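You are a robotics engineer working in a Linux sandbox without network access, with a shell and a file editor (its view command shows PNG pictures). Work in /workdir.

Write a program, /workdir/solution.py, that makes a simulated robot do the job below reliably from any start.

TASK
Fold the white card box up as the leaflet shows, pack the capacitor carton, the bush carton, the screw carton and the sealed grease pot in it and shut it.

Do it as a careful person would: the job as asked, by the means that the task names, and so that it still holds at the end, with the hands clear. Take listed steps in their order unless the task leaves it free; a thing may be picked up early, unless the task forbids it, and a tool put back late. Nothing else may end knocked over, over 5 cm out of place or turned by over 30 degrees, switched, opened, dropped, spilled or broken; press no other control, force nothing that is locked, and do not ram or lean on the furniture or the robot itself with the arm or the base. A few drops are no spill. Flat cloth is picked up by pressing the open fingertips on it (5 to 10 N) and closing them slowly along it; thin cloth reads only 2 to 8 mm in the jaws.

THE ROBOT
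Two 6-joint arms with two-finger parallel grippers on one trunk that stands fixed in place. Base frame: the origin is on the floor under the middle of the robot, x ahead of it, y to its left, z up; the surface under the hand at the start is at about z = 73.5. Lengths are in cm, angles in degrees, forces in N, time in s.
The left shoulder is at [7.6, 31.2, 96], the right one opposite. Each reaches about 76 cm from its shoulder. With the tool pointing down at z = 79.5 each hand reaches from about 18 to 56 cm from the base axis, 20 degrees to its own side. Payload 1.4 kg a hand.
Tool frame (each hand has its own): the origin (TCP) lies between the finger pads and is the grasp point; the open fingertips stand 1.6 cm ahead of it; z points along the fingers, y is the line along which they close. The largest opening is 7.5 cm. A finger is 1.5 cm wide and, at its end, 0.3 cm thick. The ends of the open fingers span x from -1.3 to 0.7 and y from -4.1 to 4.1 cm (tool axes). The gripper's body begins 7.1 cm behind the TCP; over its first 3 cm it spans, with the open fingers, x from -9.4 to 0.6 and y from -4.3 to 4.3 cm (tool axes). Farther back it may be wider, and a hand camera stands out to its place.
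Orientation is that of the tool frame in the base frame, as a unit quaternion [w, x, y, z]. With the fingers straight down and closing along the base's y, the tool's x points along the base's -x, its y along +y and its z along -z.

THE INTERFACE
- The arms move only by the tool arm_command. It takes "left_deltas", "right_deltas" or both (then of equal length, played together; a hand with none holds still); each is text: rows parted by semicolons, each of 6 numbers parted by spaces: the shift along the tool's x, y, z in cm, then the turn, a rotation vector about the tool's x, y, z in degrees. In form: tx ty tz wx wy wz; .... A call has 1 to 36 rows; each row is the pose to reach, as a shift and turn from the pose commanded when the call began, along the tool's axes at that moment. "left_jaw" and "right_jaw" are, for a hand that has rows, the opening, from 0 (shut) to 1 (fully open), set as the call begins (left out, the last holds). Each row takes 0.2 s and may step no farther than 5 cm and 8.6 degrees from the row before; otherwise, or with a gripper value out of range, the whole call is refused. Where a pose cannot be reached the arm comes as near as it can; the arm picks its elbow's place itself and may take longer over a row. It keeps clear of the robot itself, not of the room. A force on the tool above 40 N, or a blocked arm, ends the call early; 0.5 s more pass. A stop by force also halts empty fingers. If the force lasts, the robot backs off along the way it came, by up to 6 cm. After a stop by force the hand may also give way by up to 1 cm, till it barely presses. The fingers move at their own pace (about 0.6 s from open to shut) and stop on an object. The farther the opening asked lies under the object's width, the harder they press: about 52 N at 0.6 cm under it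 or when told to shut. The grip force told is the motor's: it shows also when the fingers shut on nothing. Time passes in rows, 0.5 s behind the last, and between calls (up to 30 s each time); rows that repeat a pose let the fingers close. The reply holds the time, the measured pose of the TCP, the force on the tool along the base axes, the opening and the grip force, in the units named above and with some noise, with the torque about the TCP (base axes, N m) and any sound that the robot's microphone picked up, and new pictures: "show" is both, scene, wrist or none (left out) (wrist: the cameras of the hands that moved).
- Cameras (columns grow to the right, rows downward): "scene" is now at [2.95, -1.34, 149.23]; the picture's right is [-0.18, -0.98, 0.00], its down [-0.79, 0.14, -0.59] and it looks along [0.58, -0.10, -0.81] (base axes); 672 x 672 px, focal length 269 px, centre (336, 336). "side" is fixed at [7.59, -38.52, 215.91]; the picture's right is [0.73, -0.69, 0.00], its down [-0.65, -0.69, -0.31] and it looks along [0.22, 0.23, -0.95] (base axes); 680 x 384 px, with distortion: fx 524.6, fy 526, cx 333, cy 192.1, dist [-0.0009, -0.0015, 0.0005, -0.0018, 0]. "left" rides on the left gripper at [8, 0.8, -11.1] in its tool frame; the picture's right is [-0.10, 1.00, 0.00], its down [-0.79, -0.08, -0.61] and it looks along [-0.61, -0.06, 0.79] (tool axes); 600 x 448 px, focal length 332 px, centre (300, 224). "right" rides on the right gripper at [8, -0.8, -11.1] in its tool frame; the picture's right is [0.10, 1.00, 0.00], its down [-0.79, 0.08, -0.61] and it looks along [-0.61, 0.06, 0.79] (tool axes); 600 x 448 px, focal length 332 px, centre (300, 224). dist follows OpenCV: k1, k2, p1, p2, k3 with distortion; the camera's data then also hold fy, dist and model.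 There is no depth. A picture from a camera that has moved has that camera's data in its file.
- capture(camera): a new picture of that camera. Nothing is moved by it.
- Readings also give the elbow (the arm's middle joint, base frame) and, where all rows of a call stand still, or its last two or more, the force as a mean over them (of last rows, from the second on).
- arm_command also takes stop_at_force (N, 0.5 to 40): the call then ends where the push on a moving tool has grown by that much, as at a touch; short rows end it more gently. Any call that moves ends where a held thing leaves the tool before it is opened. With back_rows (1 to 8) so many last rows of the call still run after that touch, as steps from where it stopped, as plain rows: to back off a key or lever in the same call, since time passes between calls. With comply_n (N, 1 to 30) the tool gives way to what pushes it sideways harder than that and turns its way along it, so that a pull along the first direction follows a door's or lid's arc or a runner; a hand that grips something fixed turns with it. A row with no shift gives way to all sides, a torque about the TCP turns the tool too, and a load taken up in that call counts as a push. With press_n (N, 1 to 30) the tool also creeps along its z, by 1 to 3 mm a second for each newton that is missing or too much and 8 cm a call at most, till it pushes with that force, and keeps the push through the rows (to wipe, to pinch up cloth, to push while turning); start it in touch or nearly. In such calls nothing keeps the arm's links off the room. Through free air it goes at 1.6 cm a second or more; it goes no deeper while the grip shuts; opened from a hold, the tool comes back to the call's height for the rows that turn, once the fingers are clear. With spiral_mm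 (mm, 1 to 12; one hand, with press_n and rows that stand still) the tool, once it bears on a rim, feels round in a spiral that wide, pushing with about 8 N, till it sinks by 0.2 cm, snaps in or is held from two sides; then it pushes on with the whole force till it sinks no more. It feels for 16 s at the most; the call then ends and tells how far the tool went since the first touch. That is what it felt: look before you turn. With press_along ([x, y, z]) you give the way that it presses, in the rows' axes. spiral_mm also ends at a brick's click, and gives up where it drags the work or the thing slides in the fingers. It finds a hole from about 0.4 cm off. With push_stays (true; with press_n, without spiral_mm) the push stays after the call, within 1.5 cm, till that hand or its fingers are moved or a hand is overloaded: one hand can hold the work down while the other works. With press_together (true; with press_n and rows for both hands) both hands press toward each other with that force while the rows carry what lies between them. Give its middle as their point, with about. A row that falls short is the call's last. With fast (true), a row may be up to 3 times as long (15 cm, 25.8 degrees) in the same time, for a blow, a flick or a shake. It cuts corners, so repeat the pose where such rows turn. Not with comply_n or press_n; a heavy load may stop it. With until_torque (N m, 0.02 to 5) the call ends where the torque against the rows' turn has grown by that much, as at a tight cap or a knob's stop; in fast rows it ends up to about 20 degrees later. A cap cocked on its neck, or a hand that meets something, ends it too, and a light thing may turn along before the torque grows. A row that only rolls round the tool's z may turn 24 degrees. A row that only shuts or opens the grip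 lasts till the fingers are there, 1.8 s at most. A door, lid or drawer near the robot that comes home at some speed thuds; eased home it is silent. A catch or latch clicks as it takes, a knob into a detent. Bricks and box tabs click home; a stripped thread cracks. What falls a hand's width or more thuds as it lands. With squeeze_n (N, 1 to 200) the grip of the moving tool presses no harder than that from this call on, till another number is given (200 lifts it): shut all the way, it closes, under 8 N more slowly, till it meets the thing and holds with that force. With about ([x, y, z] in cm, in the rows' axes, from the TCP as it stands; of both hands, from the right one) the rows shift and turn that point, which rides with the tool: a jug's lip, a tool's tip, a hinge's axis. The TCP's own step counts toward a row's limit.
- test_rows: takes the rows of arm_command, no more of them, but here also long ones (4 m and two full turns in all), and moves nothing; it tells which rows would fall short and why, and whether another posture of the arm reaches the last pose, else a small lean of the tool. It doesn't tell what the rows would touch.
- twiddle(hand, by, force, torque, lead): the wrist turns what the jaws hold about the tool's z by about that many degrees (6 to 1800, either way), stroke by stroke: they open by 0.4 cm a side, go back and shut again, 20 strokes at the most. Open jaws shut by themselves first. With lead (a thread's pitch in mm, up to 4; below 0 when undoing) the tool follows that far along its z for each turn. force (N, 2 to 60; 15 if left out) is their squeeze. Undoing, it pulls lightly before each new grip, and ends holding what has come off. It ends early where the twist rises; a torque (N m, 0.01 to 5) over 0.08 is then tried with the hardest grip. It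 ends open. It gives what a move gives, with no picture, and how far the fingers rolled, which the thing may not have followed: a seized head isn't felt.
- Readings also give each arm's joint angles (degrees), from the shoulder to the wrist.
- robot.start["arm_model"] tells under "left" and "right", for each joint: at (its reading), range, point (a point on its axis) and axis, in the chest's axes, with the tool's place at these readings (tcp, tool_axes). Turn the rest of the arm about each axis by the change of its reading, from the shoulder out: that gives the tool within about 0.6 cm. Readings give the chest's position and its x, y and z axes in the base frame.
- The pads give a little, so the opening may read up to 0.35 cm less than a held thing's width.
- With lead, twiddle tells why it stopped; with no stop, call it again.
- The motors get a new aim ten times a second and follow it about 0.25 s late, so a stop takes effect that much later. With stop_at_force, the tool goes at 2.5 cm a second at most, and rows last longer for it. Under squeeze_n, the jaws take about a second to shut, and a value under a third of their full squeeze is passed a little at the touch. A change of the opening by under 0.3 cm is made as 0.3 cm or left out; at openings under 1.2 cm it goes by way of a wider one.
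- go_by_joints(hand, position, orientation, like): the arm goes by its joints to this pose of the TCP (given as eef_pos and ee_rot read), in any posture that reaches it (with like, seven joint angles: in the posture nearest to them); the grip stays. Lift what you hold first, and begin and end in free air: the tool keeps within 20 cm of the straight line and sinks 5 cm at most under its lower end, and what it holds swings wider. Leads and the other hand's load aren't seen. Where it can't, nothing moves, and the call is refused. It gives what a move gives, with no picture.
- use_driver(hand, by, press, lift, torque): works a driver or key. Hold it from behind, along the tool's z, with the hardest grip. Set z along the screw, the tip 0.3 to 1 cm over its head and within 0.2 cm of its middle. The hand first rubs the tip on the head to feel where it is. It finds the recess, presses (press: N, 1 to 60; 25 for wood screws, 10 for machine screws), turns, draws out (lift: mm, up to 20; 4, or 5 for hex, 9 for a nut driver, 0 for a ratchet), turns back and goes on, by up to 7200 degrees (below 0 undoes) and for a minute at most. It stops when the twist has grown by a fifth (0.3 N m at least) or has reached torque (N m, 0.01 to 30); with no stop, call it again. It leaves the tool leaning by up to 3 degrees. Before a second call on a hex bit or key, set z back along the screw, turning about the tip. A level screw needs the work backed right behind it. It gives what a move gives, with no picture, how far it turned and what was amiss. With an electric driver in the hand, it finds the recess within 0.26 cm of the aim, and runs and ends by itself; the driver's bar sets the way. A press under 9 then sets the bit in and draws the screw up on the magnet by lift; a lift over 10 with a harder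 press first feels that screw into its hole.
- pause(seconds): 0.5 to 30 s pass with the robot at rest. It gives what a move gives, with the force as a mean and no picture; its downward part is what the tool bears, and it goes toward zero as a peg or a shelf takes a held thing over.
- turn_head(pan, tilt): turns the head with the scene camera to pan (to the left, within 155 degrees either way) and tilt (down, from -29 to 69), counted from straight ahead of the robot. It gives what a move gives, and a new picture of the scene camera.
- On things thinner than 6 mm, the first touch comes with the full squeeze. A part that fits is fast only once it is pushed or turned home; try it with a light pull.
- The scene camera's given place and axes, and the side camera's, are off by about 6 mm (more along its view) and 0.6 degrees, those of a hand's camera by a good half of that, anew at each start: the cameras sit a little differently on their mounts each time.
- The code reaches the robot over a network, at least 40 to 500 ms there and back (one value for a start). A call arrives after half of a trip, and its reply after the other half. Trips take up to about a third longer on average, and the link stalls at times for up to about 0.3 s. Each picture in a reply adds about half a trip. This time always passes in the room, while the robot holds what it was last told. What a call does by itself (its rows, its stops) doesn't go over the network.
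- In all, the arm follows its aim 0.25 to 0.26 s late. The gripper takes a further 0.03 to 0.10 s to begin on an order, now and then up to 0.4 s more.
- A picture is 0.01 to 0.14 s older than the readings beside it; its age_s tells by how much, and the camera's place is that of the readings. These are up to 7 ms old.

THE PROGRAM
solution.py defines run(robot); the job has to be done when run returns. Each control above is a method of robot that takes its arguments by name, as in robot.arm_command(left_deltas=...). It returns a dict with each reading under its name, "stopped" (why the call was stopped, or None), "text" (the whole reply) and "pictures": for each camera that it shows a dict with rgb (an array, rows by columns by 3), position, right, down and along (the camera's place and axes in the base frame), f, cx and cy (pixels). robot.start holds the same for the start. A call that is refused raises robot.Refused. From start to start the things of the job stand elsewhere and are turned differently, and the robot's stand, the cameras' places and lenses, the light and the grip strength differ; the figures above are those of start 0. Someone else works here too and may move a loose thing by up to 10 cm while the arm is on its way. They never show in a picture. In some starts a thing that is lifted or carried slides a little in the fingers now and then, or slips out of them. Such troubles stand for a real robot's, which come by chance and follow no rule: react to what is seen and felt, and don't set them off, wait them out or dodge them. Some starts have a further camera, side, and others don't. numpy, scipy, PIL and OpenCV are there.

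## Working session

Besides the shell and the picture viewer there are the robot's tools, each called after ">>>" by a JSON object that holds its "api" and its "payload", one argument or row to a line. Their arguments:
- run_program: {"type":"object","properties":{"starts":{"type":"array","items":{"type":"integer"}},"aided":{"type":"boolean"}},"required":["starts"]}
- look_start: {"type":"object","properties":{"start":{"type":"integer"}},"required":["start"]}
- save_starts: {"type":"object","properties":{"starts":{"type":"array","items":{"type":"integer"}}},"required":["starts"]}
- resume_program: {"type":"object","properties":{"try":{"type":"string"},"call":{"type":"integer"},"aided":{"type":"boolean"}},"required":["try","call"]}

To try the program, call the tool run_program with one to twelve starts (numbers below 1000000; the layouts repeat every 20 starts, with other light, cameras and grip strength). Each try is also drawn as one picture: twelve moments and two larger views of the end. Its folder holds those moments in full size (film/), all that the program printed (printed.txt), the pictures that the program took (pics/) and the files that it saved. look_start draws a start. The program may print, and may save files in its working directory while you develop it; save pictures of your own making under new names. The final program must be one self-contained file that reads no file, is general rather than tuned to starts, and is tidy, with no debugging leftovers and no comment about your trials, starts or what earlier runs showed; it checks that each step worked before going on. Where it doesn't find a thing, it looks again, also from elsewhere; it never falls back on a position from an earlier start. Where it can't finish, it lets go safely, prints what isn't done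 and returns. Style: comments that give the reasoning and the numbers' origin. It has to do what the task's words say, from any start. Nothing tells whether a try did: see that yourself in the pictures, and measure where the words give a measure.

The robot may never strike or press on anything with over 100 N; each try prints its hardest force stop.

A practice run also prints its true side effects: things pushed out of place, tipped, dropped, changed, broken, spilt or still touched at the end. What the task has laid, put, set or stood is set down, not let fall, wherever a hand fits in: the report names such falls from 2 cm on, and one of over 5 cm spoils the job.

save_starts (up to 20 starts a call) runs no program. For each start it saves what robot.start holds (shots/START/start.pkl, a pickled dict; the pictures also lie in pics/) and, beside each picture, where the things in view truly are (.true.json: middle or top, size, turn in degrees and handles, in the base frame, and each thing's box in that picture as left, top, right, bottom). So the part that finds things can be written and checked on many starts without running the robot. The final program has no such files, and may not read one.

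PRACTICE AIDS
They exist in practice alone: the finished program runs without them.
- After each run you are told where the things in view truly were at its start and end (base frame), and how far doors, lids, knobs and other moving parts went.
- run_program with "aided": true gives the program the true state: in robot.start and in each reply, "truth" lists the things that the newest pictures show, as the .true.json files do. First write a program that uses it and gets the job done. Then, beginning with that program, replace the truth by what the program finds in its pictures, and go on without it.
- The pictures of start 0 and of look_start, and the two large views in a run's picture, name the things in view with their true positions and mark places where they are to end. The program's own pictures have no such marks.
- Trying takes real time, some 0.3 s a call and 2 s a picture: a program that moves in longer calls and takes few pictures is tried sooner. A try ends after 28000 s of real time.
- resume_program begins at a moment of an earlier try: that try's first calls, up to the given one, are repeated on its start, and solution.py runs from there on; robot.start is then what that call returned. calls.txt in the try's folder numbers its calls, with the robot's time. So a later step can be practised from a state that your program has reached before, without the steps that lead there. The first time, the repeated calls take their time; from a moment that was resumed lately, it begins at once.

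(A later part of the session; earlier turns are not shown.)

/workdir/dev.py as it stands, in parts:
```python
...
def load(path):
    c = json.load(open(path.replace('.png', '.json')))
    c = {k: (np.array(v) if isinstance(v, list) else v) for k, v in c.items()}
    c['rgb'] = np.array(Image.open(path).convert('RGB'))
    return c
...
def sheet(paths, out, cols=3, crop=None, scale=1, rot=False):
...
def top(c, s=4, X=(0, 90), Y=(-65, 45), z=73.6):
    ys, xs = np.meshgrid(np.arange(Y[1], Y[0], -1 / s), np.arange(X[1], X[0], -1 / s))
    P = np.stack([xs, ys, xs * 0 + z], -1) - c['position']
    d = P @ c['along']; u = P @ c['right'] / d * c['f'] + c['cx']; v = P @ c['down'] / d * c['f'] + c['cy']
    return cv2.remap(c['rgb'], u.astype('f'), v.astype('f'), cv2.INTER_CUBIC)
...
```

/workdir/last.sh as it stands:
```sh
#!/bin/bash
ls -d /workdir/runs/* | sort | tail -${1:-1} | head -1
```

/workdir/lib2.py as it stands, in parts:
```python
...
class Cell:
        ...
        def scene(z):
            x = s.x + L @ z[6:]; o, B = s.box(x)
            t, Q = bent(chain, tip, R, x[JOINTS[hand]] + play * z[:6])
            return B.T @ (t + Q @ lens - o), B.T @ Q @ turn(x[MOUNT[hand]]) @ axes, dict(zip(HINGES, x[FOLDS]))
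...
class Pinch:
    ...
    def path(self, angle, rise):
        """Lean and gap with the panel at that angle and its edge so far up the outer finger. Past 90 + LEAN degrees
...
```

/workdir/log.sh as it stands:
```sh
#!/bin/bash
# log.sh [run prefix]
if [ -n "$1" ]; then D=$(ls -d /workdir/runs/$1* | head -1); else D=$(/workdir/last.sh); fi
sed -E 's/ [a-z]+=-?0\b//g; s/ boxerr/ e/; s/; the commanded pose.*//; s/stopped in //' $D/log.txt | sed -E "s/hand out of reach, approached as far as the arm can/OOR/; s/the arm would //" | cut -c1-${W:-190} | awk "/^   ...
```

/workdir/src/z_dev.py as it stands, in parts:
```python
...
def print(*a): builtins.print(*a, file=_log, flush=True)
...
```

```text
truly, at the start (base frame, cm): white card box middle [46.7, -27.6, 73.6], turned -171.0 degrees; capacitor carton middle [59.6, 12.2, 75.8], turned -109.0 degrees; white card box inside top [46.7, -27.8, 73.8], turned -171.0 degrees; bush carton middle [51.7, 7.6, 75.7], turned -109.0 degrees; screw carton middle [49.3, 15.9, 75.6], turned -109.0 degrees; sealed grease pot middle [42.2, 10.9, 75.7], turned -109.0 degrees; white card box right front ear middle [33.3, -18.3, 73.6], turned to -0.0 degrees (shut 90.0, open 0.0); white card box right side middle [35.0, -29.4, 73.6], turned to 0.0 degrees (shut 90.0, open 0.0); white card box front wall middle [45.0, -16.4, 73.6], turned to -0.0 degrees (shut 90.0, open 0.0); white card box wall top middle [44.5, -13.5, 73.6], turned to -0.0 degrees (shut 90.0, open 0.0); white card box inner wall middle [44.1, -10.6, 73.6], turned to -0.0 degrees (shut 90.0, open 0.0); white card box right back ear middle [36.7, -40.5, 73.6], turned to 0.0 degrees (shut 90.0, open 0.0); white card box left front ear middle [56.6, -14.7, 73.6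], turned to -0.0 degrees (shut 90.0, open 0.0); white card box back wall middle [48.4, -38.8, 73.6], turned to -0.0 degrees (shut 90.0, open 0.0); white card box left side middle [58.4, -25.8, 73.6], turned to 0.0 degrees (shut 90.0, open 0.0); white card box left back ear middle [60.1, -37.0, 73.6], turned to 0.0 degrees (shut 90.0, open 0.0)
truly, at the end (base frame, cm): white card box middle [39.4, -6.4, 73.6], turned -175.0 degrees; capacitor carton middle [35.4, -4.0, 74.9], turned 170.0 degrees; white card box inside top [39.5, -6.6, 73.8], turned -175.0 degrees; bush carton middle [42.7, -9.5, 74.8], turned -161.0 degrees; screw carton middle [43.5, -3.4, 74.7], turned -83.0 degrees; sealed grease pot middle [35.7, -11.1, 74.9], turned -78.0 degrees; white card box right back ear middle [33.9, -15.2, 76.3], turned to 89.7 degrees (shut 90.0, open 0.0); white card box back wall middle [40.2, -15.1, 76.3], turned to 87.6 degrees (shut 90.0, open 0.0); white card box left back ear middle [46.4, -14.2, 76.3], turned to 89.7 degrees (shut 90.0, open 0.0)
truly, parts that move: white card box right front ear turns from 90 (shut) to 0 (open) degrees: -0 at the start, -19.2 to 163.5 on the way, 89.6 at the end; white card box right side turns from 90 (shut) to 0 (open) degrees: 0 at the start, 0 to 145.1 on the way, 89.2 at the end; white card box front wall turns from 90 (shut) to 0 (open) degrees: -0 at the start, -0.1 to 90.6 on the way, 89.7 at the end; white card box wall top turns from 90 (shut) to 0 (open) degrees: -0 at the start, -0.7 to 79.5 on the way, 75.3 at the end; white card box inner wall turns from 90 (shut) to 0 (open) degrees: -0 at the start, -0 to 125.2 on the way, 103.6 at the end; white card box right back ear turns from 90 (shut) to 0 (open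) degrees: 0 at the start, -19.4 to 167.8 on the way, 89.7 at the end; white card box left front ear turns from 90 (shut) to 0 (open) degrees: -0 at the start, -24.8 to 163.9 on the way, 89.6 at the end; white card box back wall turns from 90 (shut) to 0 (open) degrees: -0 at the start, -0.4 to 90.5 on the way, 87.6 at the end

start 47: the program ran to its end; ended at 1053 s after 599 calls; force stops 1, the hardest at 40 N; side effects: none; picture: runs/084_start47/film.png
truly, at the start (base frame, cm): white card box middle [45.7, -11.3, 73.6], turned -168.0 degrees; capacitor carton middle [35.4, 13.8, 75.8], turned 93.0 degrees; white card box inside top [45.8, -11.5, 73.8], turned -168.0 degrees; bush carton middle [41.1, 21.1, 75.7], turned 93.0 degrees; screw carton middle [46.4, 14.4, 75.6], turned 93.0 degrees; sealed grease pot middle [51.1, 21.6, 75.7], turned 93.0 degrees; white card box right front ear middle [31.8, -2.9, 73.6], turned to -0.0 degrees (shut 90.0, open 0.0); white card box right side middle [34.2, -13.9, 73.6], turned to 0.0 degrees (shut 90.0, open 0.0); white card box front wall middle [43.3, -0.3, 73.6], turned to -0.0 degrees (shut 90.0, open 0.0); white card box wall top middle [42.7, 2.6, 73.6], turned to -0.0 degrees (shut 90.0, open 0.0); white card box inner wall middle [42.1, 5.5, 73.6], turned to -0.0 degrees (shut 90.0, open 0.0); white card box right back ear middle [36.6, -24.8, 73.6], turned to 0.0 degrees (shut 90.0, open 0.0); white card box back wall middle [48.1, -22.4, 73.6], turned to -0.0 degrees (shut 90.0, open 0.0); spares board middle [42.8, 17.7, 74.1], turned 93.0 degrees; white card box left front ear middle [54.9, 2.2, 73.6], turned to -0.0 degrees (shut 90.0, open 0.0); white card box left side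 middle [57.3, -8.8, 73.6], turned to 0.0 degrees (shut 90.0, open 0.0)
truly, at the end (base frame, cm): white card box middle [39.5, -7.5, 73.6], turned -175.0 degrees; capacitor carton middle [35.4, -5.5, 74.9], turned 155.0 degrees; white card box inside top [39.5, -7.7, 73.8], turned -175.0 degrees; bush carton middle [35.9, -12.2, 74.8], turned 169.0 degrees; screw carton middle [43.5, -4.7, 74.7], turned 94.0 degrees; sealed grease pot middle [42.9, -10.7, 74.9], turned 115.0 degrees; white card box right back ear middle [34.0, -16.3, 76.3], turned to 89.6 degrees (shut 90.0, open 0.0); white card box back wall middle [40.2, -16.2, 76.3], turned to 87.5 degrees (shut 90.0, open 0.0); white card box left back ear middle [46.4, -15.3, 76.3], turned to 89.5 degrees (shut 90.0, open 0.0); spares board middle [42.8, 17.7, 74.1], turned 93.0 degrees; white card box right lid wing middle [30.8, -8.5, 77.1], turned to 87.9 degrees (shut 90.0, open 0.0); white card box lid middle [39.6, -8.2, 79.2], turned to 90.8 degrees (shut 90.0, open 0.0)
truly, parts that move: white card box right front ear turns from 90 (shut) to 0 (open) degrees: -0 at the start, -17.7 to 168.2 on the way, 89.6 at the end; white card box right side turns from 90 (shut) to 0 (open) degrees: 0 at the start, 0 to 144.6 on the way, 89.1 at the end; white card box front wall turns from 90 (shut) to 0 (open) degrees: -0 at the start, -0.2 to 90.6 on the way, 89.6 at the end; white card box wall top turns from 90 (shut) to 0 (open) degrees: -0 at the start, -1 to 80.8 on the way, 76.9 at the end; white card box inner wall turns from 90 (shut) to 0 (open) degrees: -0 at the start, -0 to 125.1 on the way, 102.2 at the end; white card box right back ear turns from 90 (shut) to 0 (open) degrees: 0 at the start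, -17.9 to 170.5 on the way, 89.6 at the end; white card box back wall turns from 90 (shut) to 0 (open) degrees: -0 at the start, -0.5 to 90.5 on the way, 87.5 at the end; white card box left front ear turns from 90 (shut) to 0 (open) degrees: -0 at the start, -27.4 to 165.2 on the way, 89.6 at the end

start 48: the program ran to its end; ended at 1214 s after 662 calls; force stops 2, the hardest at 40 N; side effects: none; picture: runs/084_start48/film.png
truly, at the start (base frame, cm): white card box middle [40.6, -18.4, 73.6], turned -178.0 degrees; capacitor carton middle [55.3, 15.7, 75.8], turned -123.0 degrees; white card box inside top [40.6, -18.6, 73.8], turned -178.0 degrees; bush carton middle [46.4, 13.2, 75.7], turned -123.0 degrees; screw carton middle [46.1, 21.8, 75.6], turned -123.0 degrees; sealed grease pot middle [38.1, 18.7, 75.7], turned -123.0 degrees; spares board middle [47.1, 16.9, 74.1], turned -123.0 degrees; white card box right front ear middle [28.4, -7.6, 73.6], turned to -0.0 degrees (shut 90.0, open 0.0); white card box right side middle [28.8, -18.9, 73.6], turned to -0.0 degrees (shut 90.0, open 0.0); white card box front wall middle [40.2, -7.1, 73.6], turned to -0.0 degrees (shut 90.0, open 0.0); white card box wall top middle [40.1, -4.1, 73.6], turned to -0.0 degrees (shut 90.0, open 0.0); white card box inner wall middle [40.0, -1.2, 73.6], turned to -0.0 degrees (shut 90.0, open 0.0); white card box right back ear middle [29.2, -30.1, 73.6], turned to 0.0 degrees (shut 90.0, open 0.0); white card box back wall middle [41.0, -29.8, 73.6], turned to -0.0 degrees (shut 90.0, open 0.0); white card box left front ear middle [52.0, -6.8, 73.6], turned to -0.0 degrees (shut 90.0, open 0.0); white card box left side middle [52.4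, -18.0, 73.6], turned to 0.0 degrees (shut 90.0, open 0.0)
truly, at the end (base frame, cm): white card box middle [38.9, -8.8, 73.6], turned -178.0 degrees; capacitor carton middle [35.2, -6.5, 74.9], turned 151.0 degrees; bush carton middle [34.9, -13.2, 74.8], turned -14.0 degrees; screw carton middle [43.0, -6.2, 74.7], turned -88.0 degrees; sealed grease pot middle [42.2, -12.4, 74.9], turned -133.0 degrees; white card box right back ear middle [32.9, -17.4, 76.3], turned to 89.7 degrees (shut 90.0, open 0.0); white card box back wall middle [39.2, -17.6, 76.3], turned to 87.5 degrees (shut 90.0, open 0.0); white card box left back ear middle [45.4, -16.9, 76.3], turned to 89.6 degrees (shut 90.0, open 0.0); spares board middle [47.1, 16.9, 74.1], turned -123.0 degrees; white card box right lid wing middle [30.2, -9.5, 77.1], turned to 90.3 degrees (shut 90.0, open 0.0)
truly, parts that move: white card box right front ear turns from 90 (shut) to 0 (open) degrees: -0 at the start, -18.2 to 170.2 on the way, 89.6 at the end; white card box right side turns from 90 (shut) to 0 (open) degrees: -0 at the start, -0 to 144.6 on the way, 89.1 at the end; white card box front wall turns from 90 (shut) to 0 (open) degrees: -0 at the start, -0.2 to 90.6 on the way, 89.7 at the end; white card box wall top turns from 90 (shut) to 0 (open) degrees: -0 at the start, -0.1 to 79.7 on the way, 75.2 at the end; white card box inner wall turns from 90 (shut) to 0 (open) degrees: -0 at the start, -0 to 125 on the way, 103.7 at the end; white card box right back ear turns from 90 (shut) to 0 (open) degrees: 0 at the start, -18.4 to 167.3 on the way, 89.7 at the end; white card box back wall turns from 90 (shut) to 0 (open) degrees: -0 at the start, -0.4 to 90.5 on the way, 87.5 at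 the end; white card box left front ear turns from 90 (shut) to 0 (open) degrees: -0 at the start, -19.4 to 164.5 on the way, 89.6 at the end

start 49: the program ran to its end; ended at 1172 s after 615 calls; force stops 0; side effects: none; picture: runs/084_start49/film.png
truly, at the start (base frame, cm): white card box middle [40.3, -24.7, 73.6], turned -142.0 degrees; capacitor carton middle [38.6, 25.1, 75.8], turned 16.0 degrees; white card box inside top [40.5, -24.8, 73.8], turned -142.0 degrees; bush carton middle [47.0, 21.3, 75.7], turned 16.0 degrees; screw carton middle [41.7, 14.6, 75.6], turned 16.0 degrees; sealed grease pot middle [49.8, 11.7, 75.7], turned 16.0 degrees; white card box wall top middle [31.4, -13.4, 73.6], turned to -0.0 degrees (shut 90.0, open 0.0); white card box inner wall middle [29.6, -11.1, 73.6], turned to -0.0 degrees (shut 90.0, open 0.0); white card box front wall middle [33.3, -15.8, 73.6], turned to -0.0 degrees (shut 90.0, open 0.0); white card box right front ear middle [24.1, -23.2, 73.6], turned to -0.0 degrees (shut 90.0, open 0.0); white card box left front ear middle [42.6, -8.5, 73.6], turned to -0.0 degrees (shut 90.0, open 0.0); white card box right side middle [31.1, -32.0, 73.6], turned to 0.0 degrees (shut 90.0, open 0.0); white card box left side middle [49.6, -17.3, 73.6], turned to 0.0 degrees (shut 90.0, open 0.0); white card box back wall middle [47.4, -33.5, 73.6], turned to -0.0 degrees (shut 90.0, open 0.0); white card box right back ear middle [38.1, -40.8, 73.6], turned to 0.0 degrees (shut 90.0, open 0.0); white card box left back ear middle [56.6, -26.1, 73.6], turned to 0.0 degrees (shut 90.0, open 0.0)
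truly, at the end (base frame, cm): white card box middle [38.9, -8.7, 73.6], turned -178.0 degrees; capacitor carton middle [38.6, 25.1, 75.8], turned 16.0 degrees; white card box inside top [38.9, -8.9, 73.8], turned -178.0 degrees; bush carton middle [47.0, 21.3, 75.7], turned 16.0 degrees; screw carton middle [41.7, 14.6, 75.6], turned 16.0 degrees; sealed grease pot middle [49.8, 11.7, 75.7], turned 16.0 degrees; spares board middle [44.1, 18.9, 74.1], turned 16.0 degrees; white card box lid flap middle [39.7, -36.3, 86.4], turned to 58.6 degrees (shut 90.0, open 0.0); white card box right lid wing middle [30.7, -28.7, 82.2], turned to 88.8 degrees (shut 90.0, open 0.0); white card box wall top middle [38.6, -0.3, 79.0], turned to 77.6 degrees (shut 90.0, open 0.0); white card box front wall middle [38.6, 0.0, 76.3], turned to 89.6 degrees (shut 90.0, open 0.0); white card box inner wall middle [38.6, -0.7, 76.5], turned to 101.5 degrees (shut 90.0, open 0.0); white card box lid middle [39.5, -29.1, 80.2], turned to -0.3 degrees (shut 90.0, open 0.0); white card box left front ear middle [44.8, -0.2, 76.3], turned to 89.6 degrees (shut 90.0, open 0.0); white card box left lid wing middle [47.9, -28.1, 82.2], turned to 96.2 degrees (shut 90.0, open 0.0); white card box right side middle [29.6, -9.0, 76.3], turned to 88.8 degrees (shut 90.0, open 0.0)
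truly, parts that move: white card box wall top turns from 90 (shut) to 0 (open) degrees: -0 at the start, -0.1 to 80.1 on the way, 77.6 at the end; white card box inner wall turns from 90 (shut) to 0 (open) degrees: -0 at the start, -0 to 124.8 on the way, 101.5 at the end; white card box front wall turns from 90 (shut) to 0 (open) degrees: -0 at the start, -0.1 to 90.6 on the way, 89.6 at the end; white card box right front ear turns from 90 (shut) to 0 (open) degrees: -0 at the start, -13.7 to 165.6 on the way, 89.6 at the end; white card box left front ear turns from 90 (shut) to 0 (open) degrees: -0 at the start, -25.1 to 162.7 on the way, 89.6 at the end; white card box right side turns from 90 (shut) to 0 (open) degrees: 0 at the start, 0 to 141 on the way, 88.8 at the end; white card box left side turns from 90 (shut) to 0 (open) degrees: 0 at the start, 0 to 147.4 on the way, 89.1 at the end; white card box back wall turns from 90 (shut) to 0 (open) degrees: -0 at the start, -0.2 to 81.6 on the way, 29.4 at the end

start 53: the program ran to its end; ended at 1028 s after 541 calls; force stops 1, the hardest at 40 N; side effects: none; picture: runs/084_start53/film.png
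truly, at the start (base frame, cm): white card box middle [33.8, -3.3, 73.6], turned -161.0 degrees; capacitor carton middle [43.5, 39.3, 75.8], turned -40.0 degrees; white card box inside top [33.9, -3.5, 73.8], turned -161.0 degrees; bush carton middle [45.1, 30.2, 75.7], turned -40.0 degrees; screw carton middle [36.5, 30.9, 75.6], turned -40.0 degrees; sealed grease pot middle [38.6, 22.5, 75.7], turned -40.0 degrees; spares board middle [41.4, 31.3, 74.1], turned -40.0 degrees; white card box right side middle [22.6, -7.1, 73.6], turned to 0.0 degrees (shut 90.0, open 0.0); white card box front wall middle [30.2, 7.4, 73.6], turned to -0.0 degrees (shut 90.0, open 0.0); white card box right front ear middle [19.1, 3.6, 73.6], turned to -0.0 degrees (shut 90.0, open 0.0); white card box wall top middle [29.3, 10.2, 73.6], turned to -0.0 degrees (shut 90.0, open 0.0); white card box inner wall middle [28.4, 13.0, 73.6], turned to -0.0 degrees (shut 90.0, open 0.0); white card box right back ear middle [26.2, -17.8, 73.6], turned to 0.0 degrees (shut 90.0, open 0.0); white card box back wall middle [37.4, -14.1, 73.6], turned to -0.0 degrees (shut 90.0, open 0.0); white card box left side middle [45.0, 0.4, 73.6], turned to 0.0 degrees (shut 90.0, open 0.0); white card box left front ear middle [41.5, 11.1, 73.6], turned to -0.0 degrees (shut 90.0, open 0.0)
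truly, at the end (base frame, cm): white card box middle [40.9, -20.8, 73.7], turned 179.0 degrees; capacitor carton middle [43.5, 39.3, 75.8], turned -40.0 degrees; white card box inside top [40.9, -21.0, 73.8], turned 179.0 degrees; bush carton middle [45.1, 30.2, 75.7], turned -40.0 degrees; screw carton middle [36.5, 30.9, 75.6], turned -40.0 degrees; sealed grease pot middle [38.6, 22.5, 75.7], turned -40.0 degrees; white card box wall top middle [41.1, -12.5, 79.0], turned to 76.8 degrees (shut 90.0, open 0.0); white card box inner wall middle [41.1, -12.8, 76.5], turned to 102.2 degrees (shut 90.0, open 0.0); white card box front wall middle [41.1, -12.1, 76.3], turned to 89.6 degrees (shut 90.0, open 0.0); white card box right side middle [31.7, -20.7, 76.3], turned to 88.8 degrees (shut 90.0, open 0.0); white card box left front ear middle [47.3, -12.6, 76.4], turned to 89.6 degrees (shut 90.0, open 0.0); white card box left side middle [50.1, -21.0, 76.3], turned to 88.8 degrees (shut 90.0, open 0.0); white card box lid flap middle [40.4, -52.3, 75.5], turned to 57.7 degrees (shut 90.0, open 0.0); white card box right back ear middle [34.5, -28.9, 76.4], turned to 92.6 degrees (shut 90.0, open 0.0); white card box right lid wing middle [31.7, -43.1, 75.7], turned to 87.2 degrees (shut 90.0, open 0.0); white card box left back ear middle [47.1, -29.3, 76.4], turned to 88.9 degrees (shut 90.0, open 0.0)
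truly, parts that move: white card box right side turns from 90 (shut) to 0 (open) degrees: 0 at the start, 0 to 145.1 on the way, 88.8 at the end; white card box front wall turns from 90 (shut) to 0 (open) degrees: -0 at the start, -0.1 to 90.5 on the way, 89.6 at the end; white card box right front ear turns from 90 (shut) to 0 (open) degrees: -0 at the start, -18.7 to 164.3 on the way, 89.6 at the end; white card box wall top turns from 90 (shut) to 0 (open) degrees: -0 at the start, -0.1 to 80.5 on the way, 76.8 at the end; white card box inner wall turns from 90 (shut) to 0 (open) degrees: -0 at the start, -0 to 126.6 on the way, 102.2 at the end; white card box right back ear turns from 90 (shut) to 0 (open) degrees: 0 at the start, -18.8 to 169.9 on the way, 92.6 at the end; white card box back wall turns from 90 (shut) to 0 (open) degrees: -0 at the start, -0.5 to 0.1 on the way, -0.1 at the end; white card box left side turns from 90 (shut) to 0 (open) degrees: 0 at the start, 0 to 148 on the way, 88.8 at the end

start 55: the program ran to its end; ended at 1106 s after 636 calls; force stops 0; side effects: none; picture: runs/084_start55/film.png
truly, at the start (base frame, cm): white card box middle [49.1, -8.8, 73.6], turned -179.0 degrees; capacitor carton middle [37.7, 20.2, 75.8], turned 91.0 degrees; white card box inside top [49.1, -8.9, 73.8], turned -179.0 degrees; bush carton middle [43.6, 27.3, 75.7], turned 91.0 degrees; screw carton middle [48.7, 20.4, 75.6], turned 91.0 degrees; sealed grease pot middle [53.6, 27.5, 75.7], turned 91.0 degrees; white card box right front ear middle [37.1, 2.3, 73.6], turned to -0.0 degrees (shut 90.0, open 0.0); spares board middle [45.1, 23.9, 74.1], turned 91.0 degrees; white card box right side middle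 [37.3, -9.0, 73.6], turned to 0.0 degrees (shut 90.0, open 0.0); white card box right back ear middle [37.5, -20.2, 73.6], turned to 0.0 degrees (shut 90.0, open 0.0); white card box front wall middle [48.9, 2.6, 73.6], turned to -0.0 degrees (shut 90.0, open 0.0); white card box wall top middle [48.8, 5.6, 73.6], turned to -0.0 degrees (shut 90.0, open 0.0); white card box inner wall middle [48.8, 8.5, 73.6], turned to -0.0 degrees (shut 90.0, open 0.0); white card box back wall middle [49.3, -20.1, 73.6], turned to -0.0 degrees (shut 90.0, open 0.0); white card box right lid wing middle [38.7, -31.4, 73.6], turned to 0.0 degrees (shut 90.0, open 0.0); white card box left front ear middle [60.7, 2.7, 73.6], turned to -0.0 degrees (shut 90.0, open 0.0)
truly, at the end (base frame, cm): white card box middle [37.5, -8.8, 73.6], turned -178.0 degrees; capacitor carton middle [33.7, -6.6, 74.9], turned 152.0 degrees; bush carton middle [33.7, -13.2, 74.8], turned 166.0 degrees; screw carton middle [41.6, -6.3, 74.7], turned 92.0 degrees; sealed grease pot middle [40.7, -12.4, 74.9], turned 78.0 degrees; spares board middle [45.1, 23.9, 74.1], turned 91.0 degrees; white card box right back ear middle [31.5, -17.3, 76.3], turned to 89.6 degrees (shut 90.0, open 0.0); white card box back wall middle [37.7, -17.5, 76.3], turned to 87.5 degrees (shut 90.0, open 0.0); white card box left back ear middle [44.0, -16.9, 76.3], turned to 89.5 degrees (shut 90.0, open 0.0); white card box right lid wing middle [28.9, -9.3, 77.2], turned to 93.3 degrees (shut 90.0, open 0.0)
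truly, parts that move: white card box right front ear turns from 90 (shut) to 0 (open) degrees: -0 at the start, -11.4 to 165.3 on the way, 89.6 at the end; white card box right side turns from 90 (shut) to 0 (open) degrees: 0 at the start, 0 to 142.1 on the way, 89.1 at the end; white card box right back ear turns from 90 (shut) to 0 (open) degrees: 0 at the start, -11.5 to 167.3 on the way, 89.6 at the end; white card box front wall turns from 90 (shut) to 0 (open) degrees: -0 at the start, -0.6 to 90.6 on the way, 89.6 at the end; white card box wall top turns from 90 (shut) to 0 (open) degrees: -0 at the start, -0.1 to 81.5 on the way, 78.3 at the end; white card box inner wall turns from 90 (shut) to 0 (open) degrees: -0 at the start, -0.1 to 125.1 on the way, 100.8 at the end; white card box back wall turns from 90 (shut) to 0 (open) degrees: -0 at the start, -1.5 to 90.5 on the way, 87.5 at the end; white card box right lid wing turns from 90 (shut) to 0 (open) degrees: 0 at the start, 0 to 168.7 on the way, 93.3 at the end

start 56: the program ran to its end; ended at 1190 s after 637 calls; force stops 0; side effects: none; picture: runs/084_start56/film.png
truly, at the start (base frame, cm): white card box middle [44.9, -8.2, 73.6], turned 177.0 degrees; capacitor carton middle [42.2, 22.9, 75.8], turned 99.0 degrees; white card box inside top [44.9, -8.3, 73.8], turned 177.0 degrees; bush carton middle [47.1, 30.7, 75.7], turned 99.0 degrees; screw carton middle [53.1, 24.5, 75.6], turned 99.0 degrees; sealed grease pot middle [57.0, 32.1, 75.7], turned 99.0 degrees; white card box right side middle [33.1, -7.5, 73.6], turned to 0.0 degrees (shut 90.0, open 0.0); white card box right front ear middle [33.8, 3.8, 73.6], turned to -0.0 degrees (shut 90.0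, open 0.0); spares board middle [49.1, 27.4, 74.1], turned 99.0 degrees; white card box right back ear middle [32.5, -18.7, 73.6], turned to 0.0 degrees (shut 90.0, open 0.0); white card box front wall middle [45.6, 3.1, 73.6], turned to -0.0 degrees (shut 90.0, open 0.0); white card box wall top middle [45.7, 6.1, 73.6], turned to -0.0 degrees (shut 90.0, open 0.0); white card box inner wall middle [45.9, 9.1, 73.6], turned to -0.0 degrees (shut 90.0, open 0.0); white card box back wall middle [44.3, -19.5, 73.6], turned to -0.0 degrees (shut 90.0, open 0.0); white card box right lid wing middle [32.9, -30.0, 73.6], turned to 0.0 degrees (shut 90.0, open 0.0); white card box left side middle [56.7, -8.9, 73.6], turned to 0.0 degrees (shut 90.0, open 0.0)
truly, at the end (base frame, cm): white card box middle [39.8, -7.0, 73.6], turned -175.0 degrees; capacitor carton middle [35.4, -4.5, 74.9], turned 140.0 degrees; white card box inside top [39.8, -7.2, 73.8], turned -175.0 degrees; bush carton middle [36.2, -11.4, 74.8], turned 170.0 degrees; screw carton middle [43.9, -4.5, 74.7], turned 95.0 degrees; sealed grease pot middle [43.3, -10.4, 74.9], turned 85.0 degrees; white card box right back ear middle [34.2, -15.9, 76.3], turned to 89.6 degrees (shut 90.0, open 0.0); white card box back wall middle [40.5, -15.8, 76.3], turned to 87.5 degrees (shut 90.0, open 0.0); spares board middle [49.1, 27.4, 74.1], turned 99.0 degrees; white card box left back ear middle [46.7, -14.9, 76.3], turned to 89.5 degrees (shut 90.0, open 0.0); white card box right lid wing middle [31.1, -8.1, 77.1], turned to 89.4 degrees (shut 90.0, open 0.0); white card box lid middle [39.9, -7.8, 79.2], turned to 90.9 degrees (shut 90.0, open 0.0)
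truly, parts that move: white card box right side turns from 90 (shut) to 0 (open) degrees: 0 at the start, 0 to 145.7 on the way, 89.1 at the end; white card box right front ear turns from 90 (shut) to 0 (open) degrees: -0 at the start, -20.6 to 166.4 on the way, 89.6 at the end; white card box right back ear turns from 90 (shut) to 0 (open) degrees: 0 at the start, -20.8 to 166.4 on the way, 89.6 at the end; white card box front wall turns from 90 (shut) to 0 (open) degrees: -0 at the start, -0.3 to 90.6 on the way, 89.6 at the end; white card box wall top turns from 90 (shut) to 0 (open) degrees: -0 at the start, -0.1 to 79.7 on the way, 76.1 at the end; white card box inner wall turns from 90 (shut) to 0 (open) degrees: -0 at the start, -0 to 124.7 on the way, 102.9 at the end; white card box back wall turns from 90 (shut) to 0 (open) degrees: -0 at the start, -1.2 to 90.5 on the way, 87.5 at the end; white card box right lid wing turns from 90 (shut) to 0 (open) degrees: 0 at the start, 0 to 157.1 on the way, 89.4 at the end

start 58: the program ran to its end; ended at 194 s after 101 calls; force stops 0; side effects: kitbox front is still touched; picture: runs/084_start58/film.png
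truly, at the start (base frame, cm): white card box middle [48.2, -23.5, 73.6], turned -142.0 degrees; capacitor carton middle [56.1, 23.3, 75.8], turned 1.0 degrees; white card box inside top [48.3, -23.6, 73.8], turned -142.0 degrees; bush carton middle [63.2, 17.4, 75.7], turned 1.0 degrees; screw carton middle [56.2, 12.3, 75.6], turned 1.0 degrees; sealed grease pot middle [63.3, 7.4, 75.7], turned 1.0 degrees; white card box inner wall middle [37.6, -9.9, 73.6], turned to -0.0 degrees (shut 90.0, open 0.0); white card box wall top middle [39.4, -12.2, 73.6], turned to -0.0 degrees (shut 90.0, open 0.0); white card box right front ear middle [32.0, -21.9, 73.6], turned to -0.0 degrees (shut 90.0, open 0.0); white card box front wall middle [41.3, -14.6, 73.6], turned to -0.0 degrees (shut 90.0, open 0.0); white card box left front ear middle [50.6, -7.4, 73.6], turned to -0.0 degrees (shut 90.0, open 0.0); white card box right side middle [38.9, -30.8, 73.6], turned to 0.0 degrees (shut 90.0, open 0.0); spares board middle [59.7, 15.9, 74.1], turned 1.0 degrees; white card box left side middle [57.5, -16.2, 73.6], turned to 0.0 degrees (shut 90.0, open 0.0)
truly, at the end (base frame, cm): white card box middle [16.3, -21.3, 9.1], turned 35.0 degrees; capacitor carton middle [56.1, 23.3, 75.8], turned 1.0 degrees; white card box inside top [16.4, -21.3, 8.9], turned 35.0 degrees; bush carton middle [63.2, 17.4, 75.7], turned 1.0 degrees; screw carton middle [56.2, 12.3, 75.6], turned 1.0 degrees; sealed grease pot middle [63.3, 7.4, 75.7], turned 1.0 degrees; spares board middle [59.7, 15.9, 74.1], turned 1.0 degrees
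truly, parts that move: white card box inner wall turns from 90 (shut) to 0 (open) degrees: -0 at the start, -0 to -0 on the way, 0 at the end; white card box wall top turns from 90 (shut) to 0 (open) degrees: -0 at the start, -0 to -0 on the way, 0 at the end; white card box right front ear turns from 90 (shut) to 0 (open) degrees: -0 at the start, -0 to -0 on the way, -0 at the end; white card box front wall turns from 90 (shut) to 0 (open) degrees: -0 at the start, -0 to 0.2 on the way, 0 at the end; white card box left front ear turns from 90 (shut) to 0 (open) degrees: -0 at the start, -24.4 to -0 on the way, -8.3 at the end; white card box right side turns from 90 (shut) to 0 (open) degrees: 0 at the start, 0 to 0 on the way, 0 at the end; white card box left side turns from 90 (shut) to 0 (open) degrees: 0 at the start, 0 to 147.1 on the way, 78.6 at the end; white card box right back ear turns from 90 (shut) to 0 (open) degrees: 0 at the start, 0 to 0.4 on the way, 0.4 at the end

start 59: the program ran to its end; ended at 190 s after 105 calls; force stops 3, the hardest at 53 N; side effects: none; picture: runs/084_start59/film.png
truly, at the start (base frame, cm): white card box middle [50.0, -22.2, 73.6], turned -178.0 degrees; capacitor carton middle [59.8, 15.7, 75.8], turned -100.0 degrees; white card box inside top [50.0, -22.4, 73.8], turned -178.0 degrees; bush carton middle [52.6, 9.9, 75.7], turned -100.0 degrees; screw carton middle [49.0, 17.7, 75.6], turned -100.0 degrees; sealed grease pot middle [42.8, 11.7, 75.7], turned -100.0 degrees; white card box right side middle [38.2, -22.6, 73.6], turned to 0.0 degrees (shut 90.0, open 0.0); white card box right front ear middle [37.8, -11.4, 73.6], turned to -0.0 degrees (shut 90.0, open 0.0);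 white card box right back ear middle [38.6, -33.9, 73.6], turned to 0.0 degrees (shut 90.0, open 0.0); white card box front wall middle [49.6, -10.9, 73.6], turned to -0.0 degrees (shut 90.0, open 0.0); white card box wall top middle [49.5, -7.9, 73.6], turned to -0.0 degrees (shut 90.0, open 0.0); white card box inner wall middle [49.4, -5.0, 73.6], turned to -0.0 degrees (shut 90.0, open 0.0); white card box back wall middle [50.4, -33.6, 73.6], turned to -0.0 degrees (shut 90.0, open 0.0); white card box right lid wing middle [40.0, -45.1, 73.6], turned to 0.0 degrees (shut 90.0, open 0.0); white card box left side middle [61.8, -21.8, 73.6], turned to 0.0 degrees (shut 90.0, open 0.0); white card box left front ear middle [61.4, -10.6, 73.6], turned to -0.0 degrees (shut 90.0, open 0.0)
truly, at the end (base frame, cm): white card box middle [33.0, -24.4, 73.6], turned -161.0 degrees; capacitor carton middle [59.8, 15.7, 75.8], turned -100.0 degrees; white card box inside top [33.1, -24.5, 73.8], turned -161.0 degrees; bush carton middle [52.6, 9.9, 75.7], turned -100.0 degrees; screw carton middle [49.0, 17.7, 75.6], turned -100.0 degrees; sealed grease pot middle [42.8, 11.7, 75.7], turned -100.0 degrees; white card box left side middle [43.0, -21.0, 76.0], turned to 59.6 degrees (shut 90.0, open 0.0); white card box left back ear middle [46.6, -31.6, 75.9], turned to 0.0 degrees (shut 90.0, open 0.0); white card box left front ear middle [39.3, -10.3, 75.9], turned to 0.0 degrees (shut 90.0, open 0.0); white card box back wall middle [36.7, -35.1, 73.6], turned to 0.0 degrees (shut 90.0, open 0.0); white card box front wall middle [29.4, -13.6, 73.7], turned to 0.0 degrees (shut 90.0, open 0.0); white card box left lid wing middle [50.5, -42.1, 73.7], turned to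 0.0 degrees (shut 90.0, open 0.0); white card box wall top middle [28.4, -10.8, 73.7], turned to -0.0 degrees (shut 90.0, open 0.0); white card box inner wall middle [27.4, -8.0, 73.7], turned to 0.0 degrees (shut 90.0, open 0.0); white card box lid middle [40.2, -45.3, 73.6], turned to -0.0 degrees (shut 90.0, open 0.0); white card box right side middle [21.8, -28.2, 73.7], turned to 0.0 degrees (shut 90.0, open 0.0)
truly, parts that move: white card box right side turns from 90 (shut) to 0 (open) degrees: 0 at the start, 0 to 0 on the way, 0 at the end; white card box right front ear turns from 90 (shut) to 0 (open) degrees: -0 at the start, -0 to -0 on the way, -0 at the end; white card box right back ear turns from 90 (shut) to 0 (open) degrees: 0 at the start, 0 to 0 on the way, 0 at the end; white card box front wall turns from 90 (shut) to 0 (open) degrees: -0 at the start, -0 to -0 on the way, 0 at the end; white card box wall top turns from 90 (shut) to 0 (open) degrees: -0 at the start, -0 to -0 on the way, -0 at the end; white card box inner wall turns from 90 (shut) to 0 (open) degrees: -0 at the start, -0 to -0 on the way, 0 at the end; white card box back wall turns from 90 (shut) to 0 (open) degrees: -0 at the start, -0 to 0.1 on the way, 0 at the end; white card box right lid wing turns from 90 (shut) to 0 (open) degrees: 0 at the start, 0 to 0 on the way, 0 at the end
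```

```bash
cd /workdir
for s in 58 59; do echo "-- $s"; W=150 ./log.sh 084_start$s | head -28; done
```

```text
-- 58
===== 0 finding the card [] e -48.2 23.5 142.0 m0
3 survey [ 48.5 -22.5 218. ] 0.9242419 edge 34.0
===== 3 the side walls [] e 0.3 1.0 0.0 m0
5 cal right True [-0.25  0.16  0.22] [ 0.18 -0.13 -0.26 -1.73  0.1   0.89] [] e 0.9 0.1 0.6 m212
5 place [ 42.5  -20.   218.56] off [-6.64  3.35 -0.  ]
13 place [ 42.5  -20.   219.95] off [-1.34  0.51  0.  ]
16 cal left True [-0.25 -0.32 -0.38] [ 1.35  0.55  0.4   1.56 -0.87  2.48] [] e 0.5 0.7 3.2 m263
17 place [ 42.5  -20.   222.15] off [-0.86  0.01  0.  ]
17 pinch far room 20
23 level -1.8 share 0.69 short -1 sink 0.00
27 far ok +1 (39, 39) 3.0 [far 16/16] e 0.7 0.7 1.1 m154
35 far ok +1 (41, 41) 1.3 [far 30/31] e 0.9 0.7 1.6 m214
44 far ok +1 (42, 42) 1.3 [far 41/42] e 0.8 0.7 1.8 m204
53 far ok +1 (41, 41) 1.1 [far 54/55] e 0.8 0.7 1.9 m199
63 far ok +1 (34, 34) 1.8 [far 75/74] e 0.9 0.7 1.0 m143
   ! 74 row 3 (right hand): the held thing left the tool
78 far ok +1 (27, 30) 1.6 [far 86/85 ff 0/-8 fb -0/-8] e 1.0 0.8 1.0 m71
78 place [ 45. -18. 165.] off [  3.14   3.42 -57.97]
80 approach: look failed [far 86/85 ff 0/-8 fb -0/-8] e 1.0 0.8 1.0 m85
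86 carry far 0 0.25 [-1.86  0.51 -0.8 ]
   ! 88  ['right OOR: row 6 (row 6: joint 4 at its end (1 is at the shoulder); short by 1.5 cm and 0.0 degrees)']
90 approach: look failed [far 85/79 ff 0/-8 fb -0/-8] e 13.7 -0.7 28.0 m3
   ! 91  ['heard: thud']
96 survey [50. 43. 90.] 0.5852476 edge 37.0
   ! 98  ['right OOR: row 1 (row 1: the arm is stretched; short by 2.3 cm and 5.0 degrees)']
the side walls: the right hand cannot get to where it is needed
===== 99 the side walls [far 85/79 ff 0/-8 fb -0/-8] e 33.7 64.2 55.0 m2
   ! 100  ['right OOR: row 5 (row 5: the arm is stretched; short by 2.3 cm and 2.0 degrees)']
-- 59
===== 0 finding the card [] e -50.0 22.2 178.0 m0
2 survey [ 51.  -22.5 182. ] 0.95343995 edge 34.5
===== 2 the side walls [] e 1.0 -0.3 0.0 m0
4 cal right True [-0.25  0.08  0.04] [-0.04  0.42  0.72  2.69 -1.1   0.25] [] e -0.9 -0.3 1.6 m121
4 place [ 42.   -20.   183.58] off [-7.12  2.45  0.  ]
15 place [ 42.   -20.   186.69] off [ 0.07 -0.36 -0.  ]
18 cal left True [-0.19 -0.08  0.01] [-0.17  0.13  0.06 -0.81 -0.52  0.56] [] e 0.4 0.2 0.9 m225
19 place [ 42.   -20.   186.85] off [-2.73  0.15  0.  ]
29 place [ 42.   -20.   187.33] off [ 1.56 -0.11  0.  ]
29 pinch far room 20
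37 level -1.8 share 0.76 short 1 sink 0.21
43 far ok +3 (38, 38) 1.0 [far 14/17] e -2.5 0.9 -0.6 m167
52 far ok +1 (39, 39) 1.3 [far 30/30] e -2.6 0.8 -0.7 m122
63 far ok +1 (40, 40) 1.2 [far 44/44] e -2.6 0.8 -0.5 m129
   ! 72 row 3 (right hand): the force on the tool passed its limit at 47 N (the reading []
74 far ok +1 (30, 30) 2.3 [far 57/57] e -2.8 0.9 -0.4 m115
   ! 83 row 3 (right hand): the force on the tool passed its limit at 44 N (the reading []
89 far UNSURE +5 (46, 47) 4.4 [far 75/60] e -1.5 1.7 -0.9 m72
   ! 99 row 3 (right hand): the force on the tool passed its limit at 53 N (the reading []
101 far ok +1 (39, 41) 1.0 [far 59/60] e -2.8 0.8 -0.8 m138
101 place [ 42. -20. 180.] off [ 11.83   3.57 -18.17]
   ! 102  ['right OOR: row 33 (row 33: joint 4 at its end (1 is at the shoulder); short by 0.9 cm and 3.0 degrees)']
the side walls: the right hand cannot get to where it is needed
   ! 103  ['right OOR: row 4 (row 4: joint 4 at its end (1 is at the shoulder); short by 1.2 cm and 0.0 degrees)']
===== 103 the side walls [far 59/60] e -2.8 0.8 -0.8 m138
   ! 104  ['right OOR: row 2 (row 2: joint 4 at its end (1 is at the shoulder); short by 2.4 cm and 2.0 degrees)']
the side walls: the right hand cannot get to where it is needed
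   ! 105  ['right OOR: row 4 (row 4: joint 4 at its end (1 is at the shoulder); short by 1.0 cm and 0.0 degrees)']
```

```bash
cd /workdir; for s in 49 53; do echo "-- $s"; W=400 ./log.sh 084_start$s | sed -n '/the back wall/,$p' | sed -E 's/front [0-9]+\/90 top [0-9/]+ inner [0-9/]+//; s/near [0-9/]+ nf [0-9/]+ nb [0-9/]+//; s/far [0-9/]+ ff [0-9/]+ fb [0-9/]+//' | cut -c1-150 | head -18; done
```

```text
-- 49
===== 517 the back wall [ flap 58/59  nw 89/89  fw 96/96] e 0.9 0.1 0.9 m92
530 behind True [ back 20/0 flap 58/59  nw 89/89  fw 96/96] e 0.7 0.2 1.0 m186
534 upright R [ 9.67 13.76] [2. 0. 2.] L [-8.41  2.43] [ 0. -0. -1.] box [-0.7  -0.15] back 82 lid 9 flap 59 nw 89 fw 96
537 free R [30.34 15.75] [ 1. -4.  0.] L [-8.4   7.68] [ 2. -2. -3.] box [-0.7  -0.15] back 82 lid -0 flap 59 nw 89 fw 96
===== 537 packing [ back 29/82 flap 58/59  nw 89/89  fw 96/96] e 0.7 0.1 1.0 m186
538 place [ 39.    -8.62 183.  ] off [-2.   11.03  5.01]
540 approach: look failed [ back 29/30 flap 58/59  nw 89/89  fw 96/96] e 0.7 0.1 1.0 m25
546 carry far 0 0.24 [-0.84  1.17 -0.3 ]
550 place [ 39.    -8.62 183.  ] off [-0.26 -0.14 -0.13]
552 scene cap m0.16 z1.2 e-1.3,0.2,-4 | bus m0.48 z1.2! e-3.8,-0.8,82 | scr m0.17 z1.2 e-1.5,0.2,0 | sea m0.79 z1.2 e-2.7,-0.4,0
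554 left cap m0.12 z1.2 e-0.6,0.9,2 | bus m0.05 z1.2 e-0.7,1.1,2 | scr m0.52 z1.2 e-1.1,0.8,-70
   plan 3.40 w4.0 slant 15 [ 3.9 -2.5]
556 left bus m0.33 z1.2 e-1.1,1.1,8 | scr m0.11 z1.2 e-0.5,1.0,0 | sea m0.19 z1.2 e-0.7,1.2,0
558 left cap m0.12 z1.2 e-0.6,0.9,2 | bus m0.05 z1.2 e-0.7,1.1,2 | scr m0.10 z1.2 e-0.6,1.2,2
   plan 3.40 w4.0 slant 15 [ 3.9 -2.5]
560 left bus m0.31 z1.2 e-1.0,1.0,8 | scr m0.10 z1.2 e-0.5,0.9,0 | sea m0.18 z1.2 e-0.7,1.2,0
562 left cap m0.13 z1.2 e-0.6,0.9,2 | bus m0.05 z1.2 e-0.8,1.1,2 | scr m0.09 z1.2 e-0.6,1.2,2
   plan 3.40 w4.0 slant 15 [ 3.9 -2.5]
-- 53
===== 522 the back wall [ flap 58/58  nw 87/87  fw 95/95] e 0.9 1.0 1.6 m86
   ! 528 row 12 (right hand): the arm was blocked
the back wall: the right hand cannot get to where it is needed
   ! 530 row 8 (right hand): the force on the tool passed its limit at 40 N (the reading ['right OOR: row 7 (row 7: joint 4 at its end (1 is at the sh
===== 530 the back wall [ flap 58/58  nw 87/87  fw 95/95] e 0.9 1.0 1.7 m76
   ! 539 row 12 (right hand): the arm was blocked
the back wall: the right hand cannot get to where it is needed
   ! 541 row 8 (right hand): the arm was blocked (forearm on something outside); the com ['right OOR: row 8 (row 8: joint 4 at its end (1 is at the sh
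```

```bash
cd /workdir; grep -E '^   ! 5[234]' runs/084_start53/log.txt | cut -c1-330; ls runs/084_start49/pics | grep left.png | tail -4 | tr '\n' ' '; python3 - <<'E'
import sys; sys.path.append('/workdir')
import dev,glob
fs=sorted(glob.glob('runs/084_start49/pics/*left.png'))[-2:]+['runs/084_start58/v080.jpg','runs/084_start58/v090.jpg']+sorted(glob.glob('runs/084_start53/film/*.png'))[-1:]+sorted(glob.glob('runs/084_start58/film/*.png'))[9:10]
print(fs); dev.sheet(fs,'tmp/a.png',cols=3,scale=.7)
E
```

```text
   ! 528 stopped in row 12 (right hand): the arm was blocked; the commanded pose is now the measure []
   ! 530 stopped in row 8 (right hand): the force on the tool passed its limit at 40 N (the reading ['right hand out of reach, approached as far as the arm can: row 7 (row 7: joint 4 at its end (1 is at the shoulder); short by 1.0 cm and 0.0 degrees)']
   ! 539 stopped in row 12 (right hand): the arm was blocked; the commanded pose is now the measure []
   ! 541 stopped in row 8 (right hand): the arm was blocked (forearm on something outside); the com ['right hand out of reach, approached as far as the arm can: row 8 (row 8: joint 4 at its end (1 is at the shoulder); short by 1.1 cm and 0.0 degrees)']
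663_left.png 665_left.png 667_left.png 669_left.png ['runs/084_start49/pics/667_left.png', 'runs/084_start49/pics/669_left.png', 'runs/084_start58/v080.jpg', 'runs/084_start58/v090.jpg', 'runs/084_start53/film/11_1028s.png', 'runs/084_start58/film/09_164s.png']
```

View /workdir/tmp/a.png

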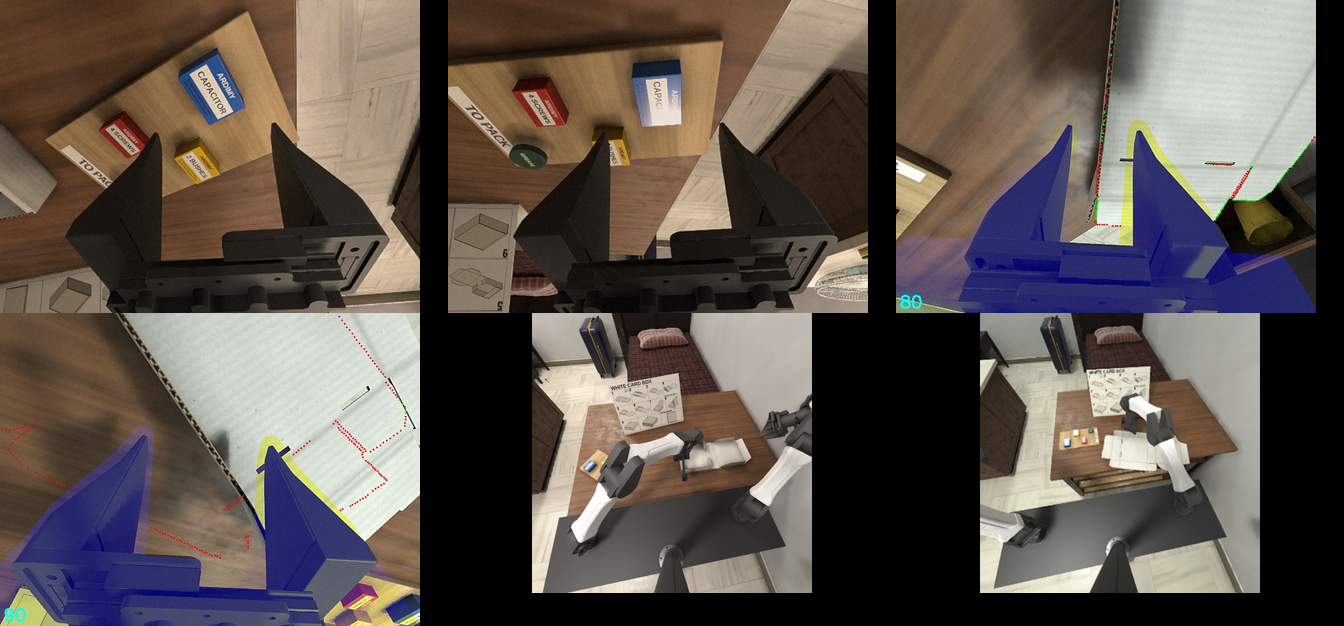

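```bash
cd /workdir; cat dev.py | sed -n 1,40p; python3 - <<'E'
import sys; sys.path.append('/workdir')
import dev,glob,cv2,numpy as np
ims=[]
for k in (53,49,55,47,56,41):
    f=sorted(glob.glob('runs/084_start%d/pics/00*scene.png'%k))[-1]
    t=dev.top(dev.load(f),3,X=(0,100),Y=(-100,45)).copy()
    for y in (-60,-70,-80): cv2.line(t,(int((45-y)*3),0),(int((45-y)*3),300),(0,255,0),1)
    cv2.putText(t,str(k),(5,18),0,.6,(0,255,255),2); ims.append(t)
dev.sheet(ims,'tmp/a.png',cols=3)
E
```

```text
import json, glob, numpy as np, cv2
from PIL import Image
def load(path):
    c = json.load(open(path.replace('.png', '.json')))
    c = {k: (np.array(v) if isinstance(v, list) else v) for k, v in c.items()}
    c['rgb'] = np.array(Image.open(path).convert('RGB'))
    return c
def ray(c, u, v):
    return c['along'] + c['right'] * (u - c['cx']) / c['f'] + c['down'] * (v - c['cy']) / c['f']
def onz(c, u, v, z):
    d = ray(c, u, v); return c['position'] + d * (z - c['position'][2]) / d[2]
def sheet(paths, out, cols=3, crop=None, scale=1, rot=False):
    ims = [Image.open(p).convert('RGB') if isinstance(p, str) else Image.fromarray(p) for p in paths]
    if crop: ims = [i.crop(crop) for i in ims]
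    if rot: ims = [i.rotate(180) for i in ims]
    if scale != 1: ims = [i.resize((int(i.width * scale), int(i.height * scale)), Image.LANCZOS) for i in ims]
    w = max(i.width for i in ims); h = max(i.height for i in ims)
    W = Image.new('RGB', (w * cols, h * ((len(ims) + cols - 1) // cols)))
    for k, i in enumerate(ims): W.paste(i, ((k % cols) * w, (k // cols) * h))
    W.save(out)
def top(c, s=4, X=(0, 90), Y=(-65, 45), z=73.6):
    ys, xs = np.meshgrid(np.arange(Y[1], Y[0], -1 / s), np.arange(X[1], X[0], -1 / s))
    P = np.stack([xs, ys, xs * 0 + z], -1) - c['position']
    d = P @ c['along']; u = P @ c['right'] / d * c['f'] + c['cx']; v = P @ c['down'] / d * c['f'] + c['cy']
    return cv2.remap(c['rgb'], u.astype('f'), v.astype('f'), cv2.INTER_CUBIC)
def truth(i):
    T = {}
    for f in glob.glob(f'shots/{i}/pics/*.true.json'):
        for t in json.load(open(f))['things']: T[t['name']] = t
    return T
```

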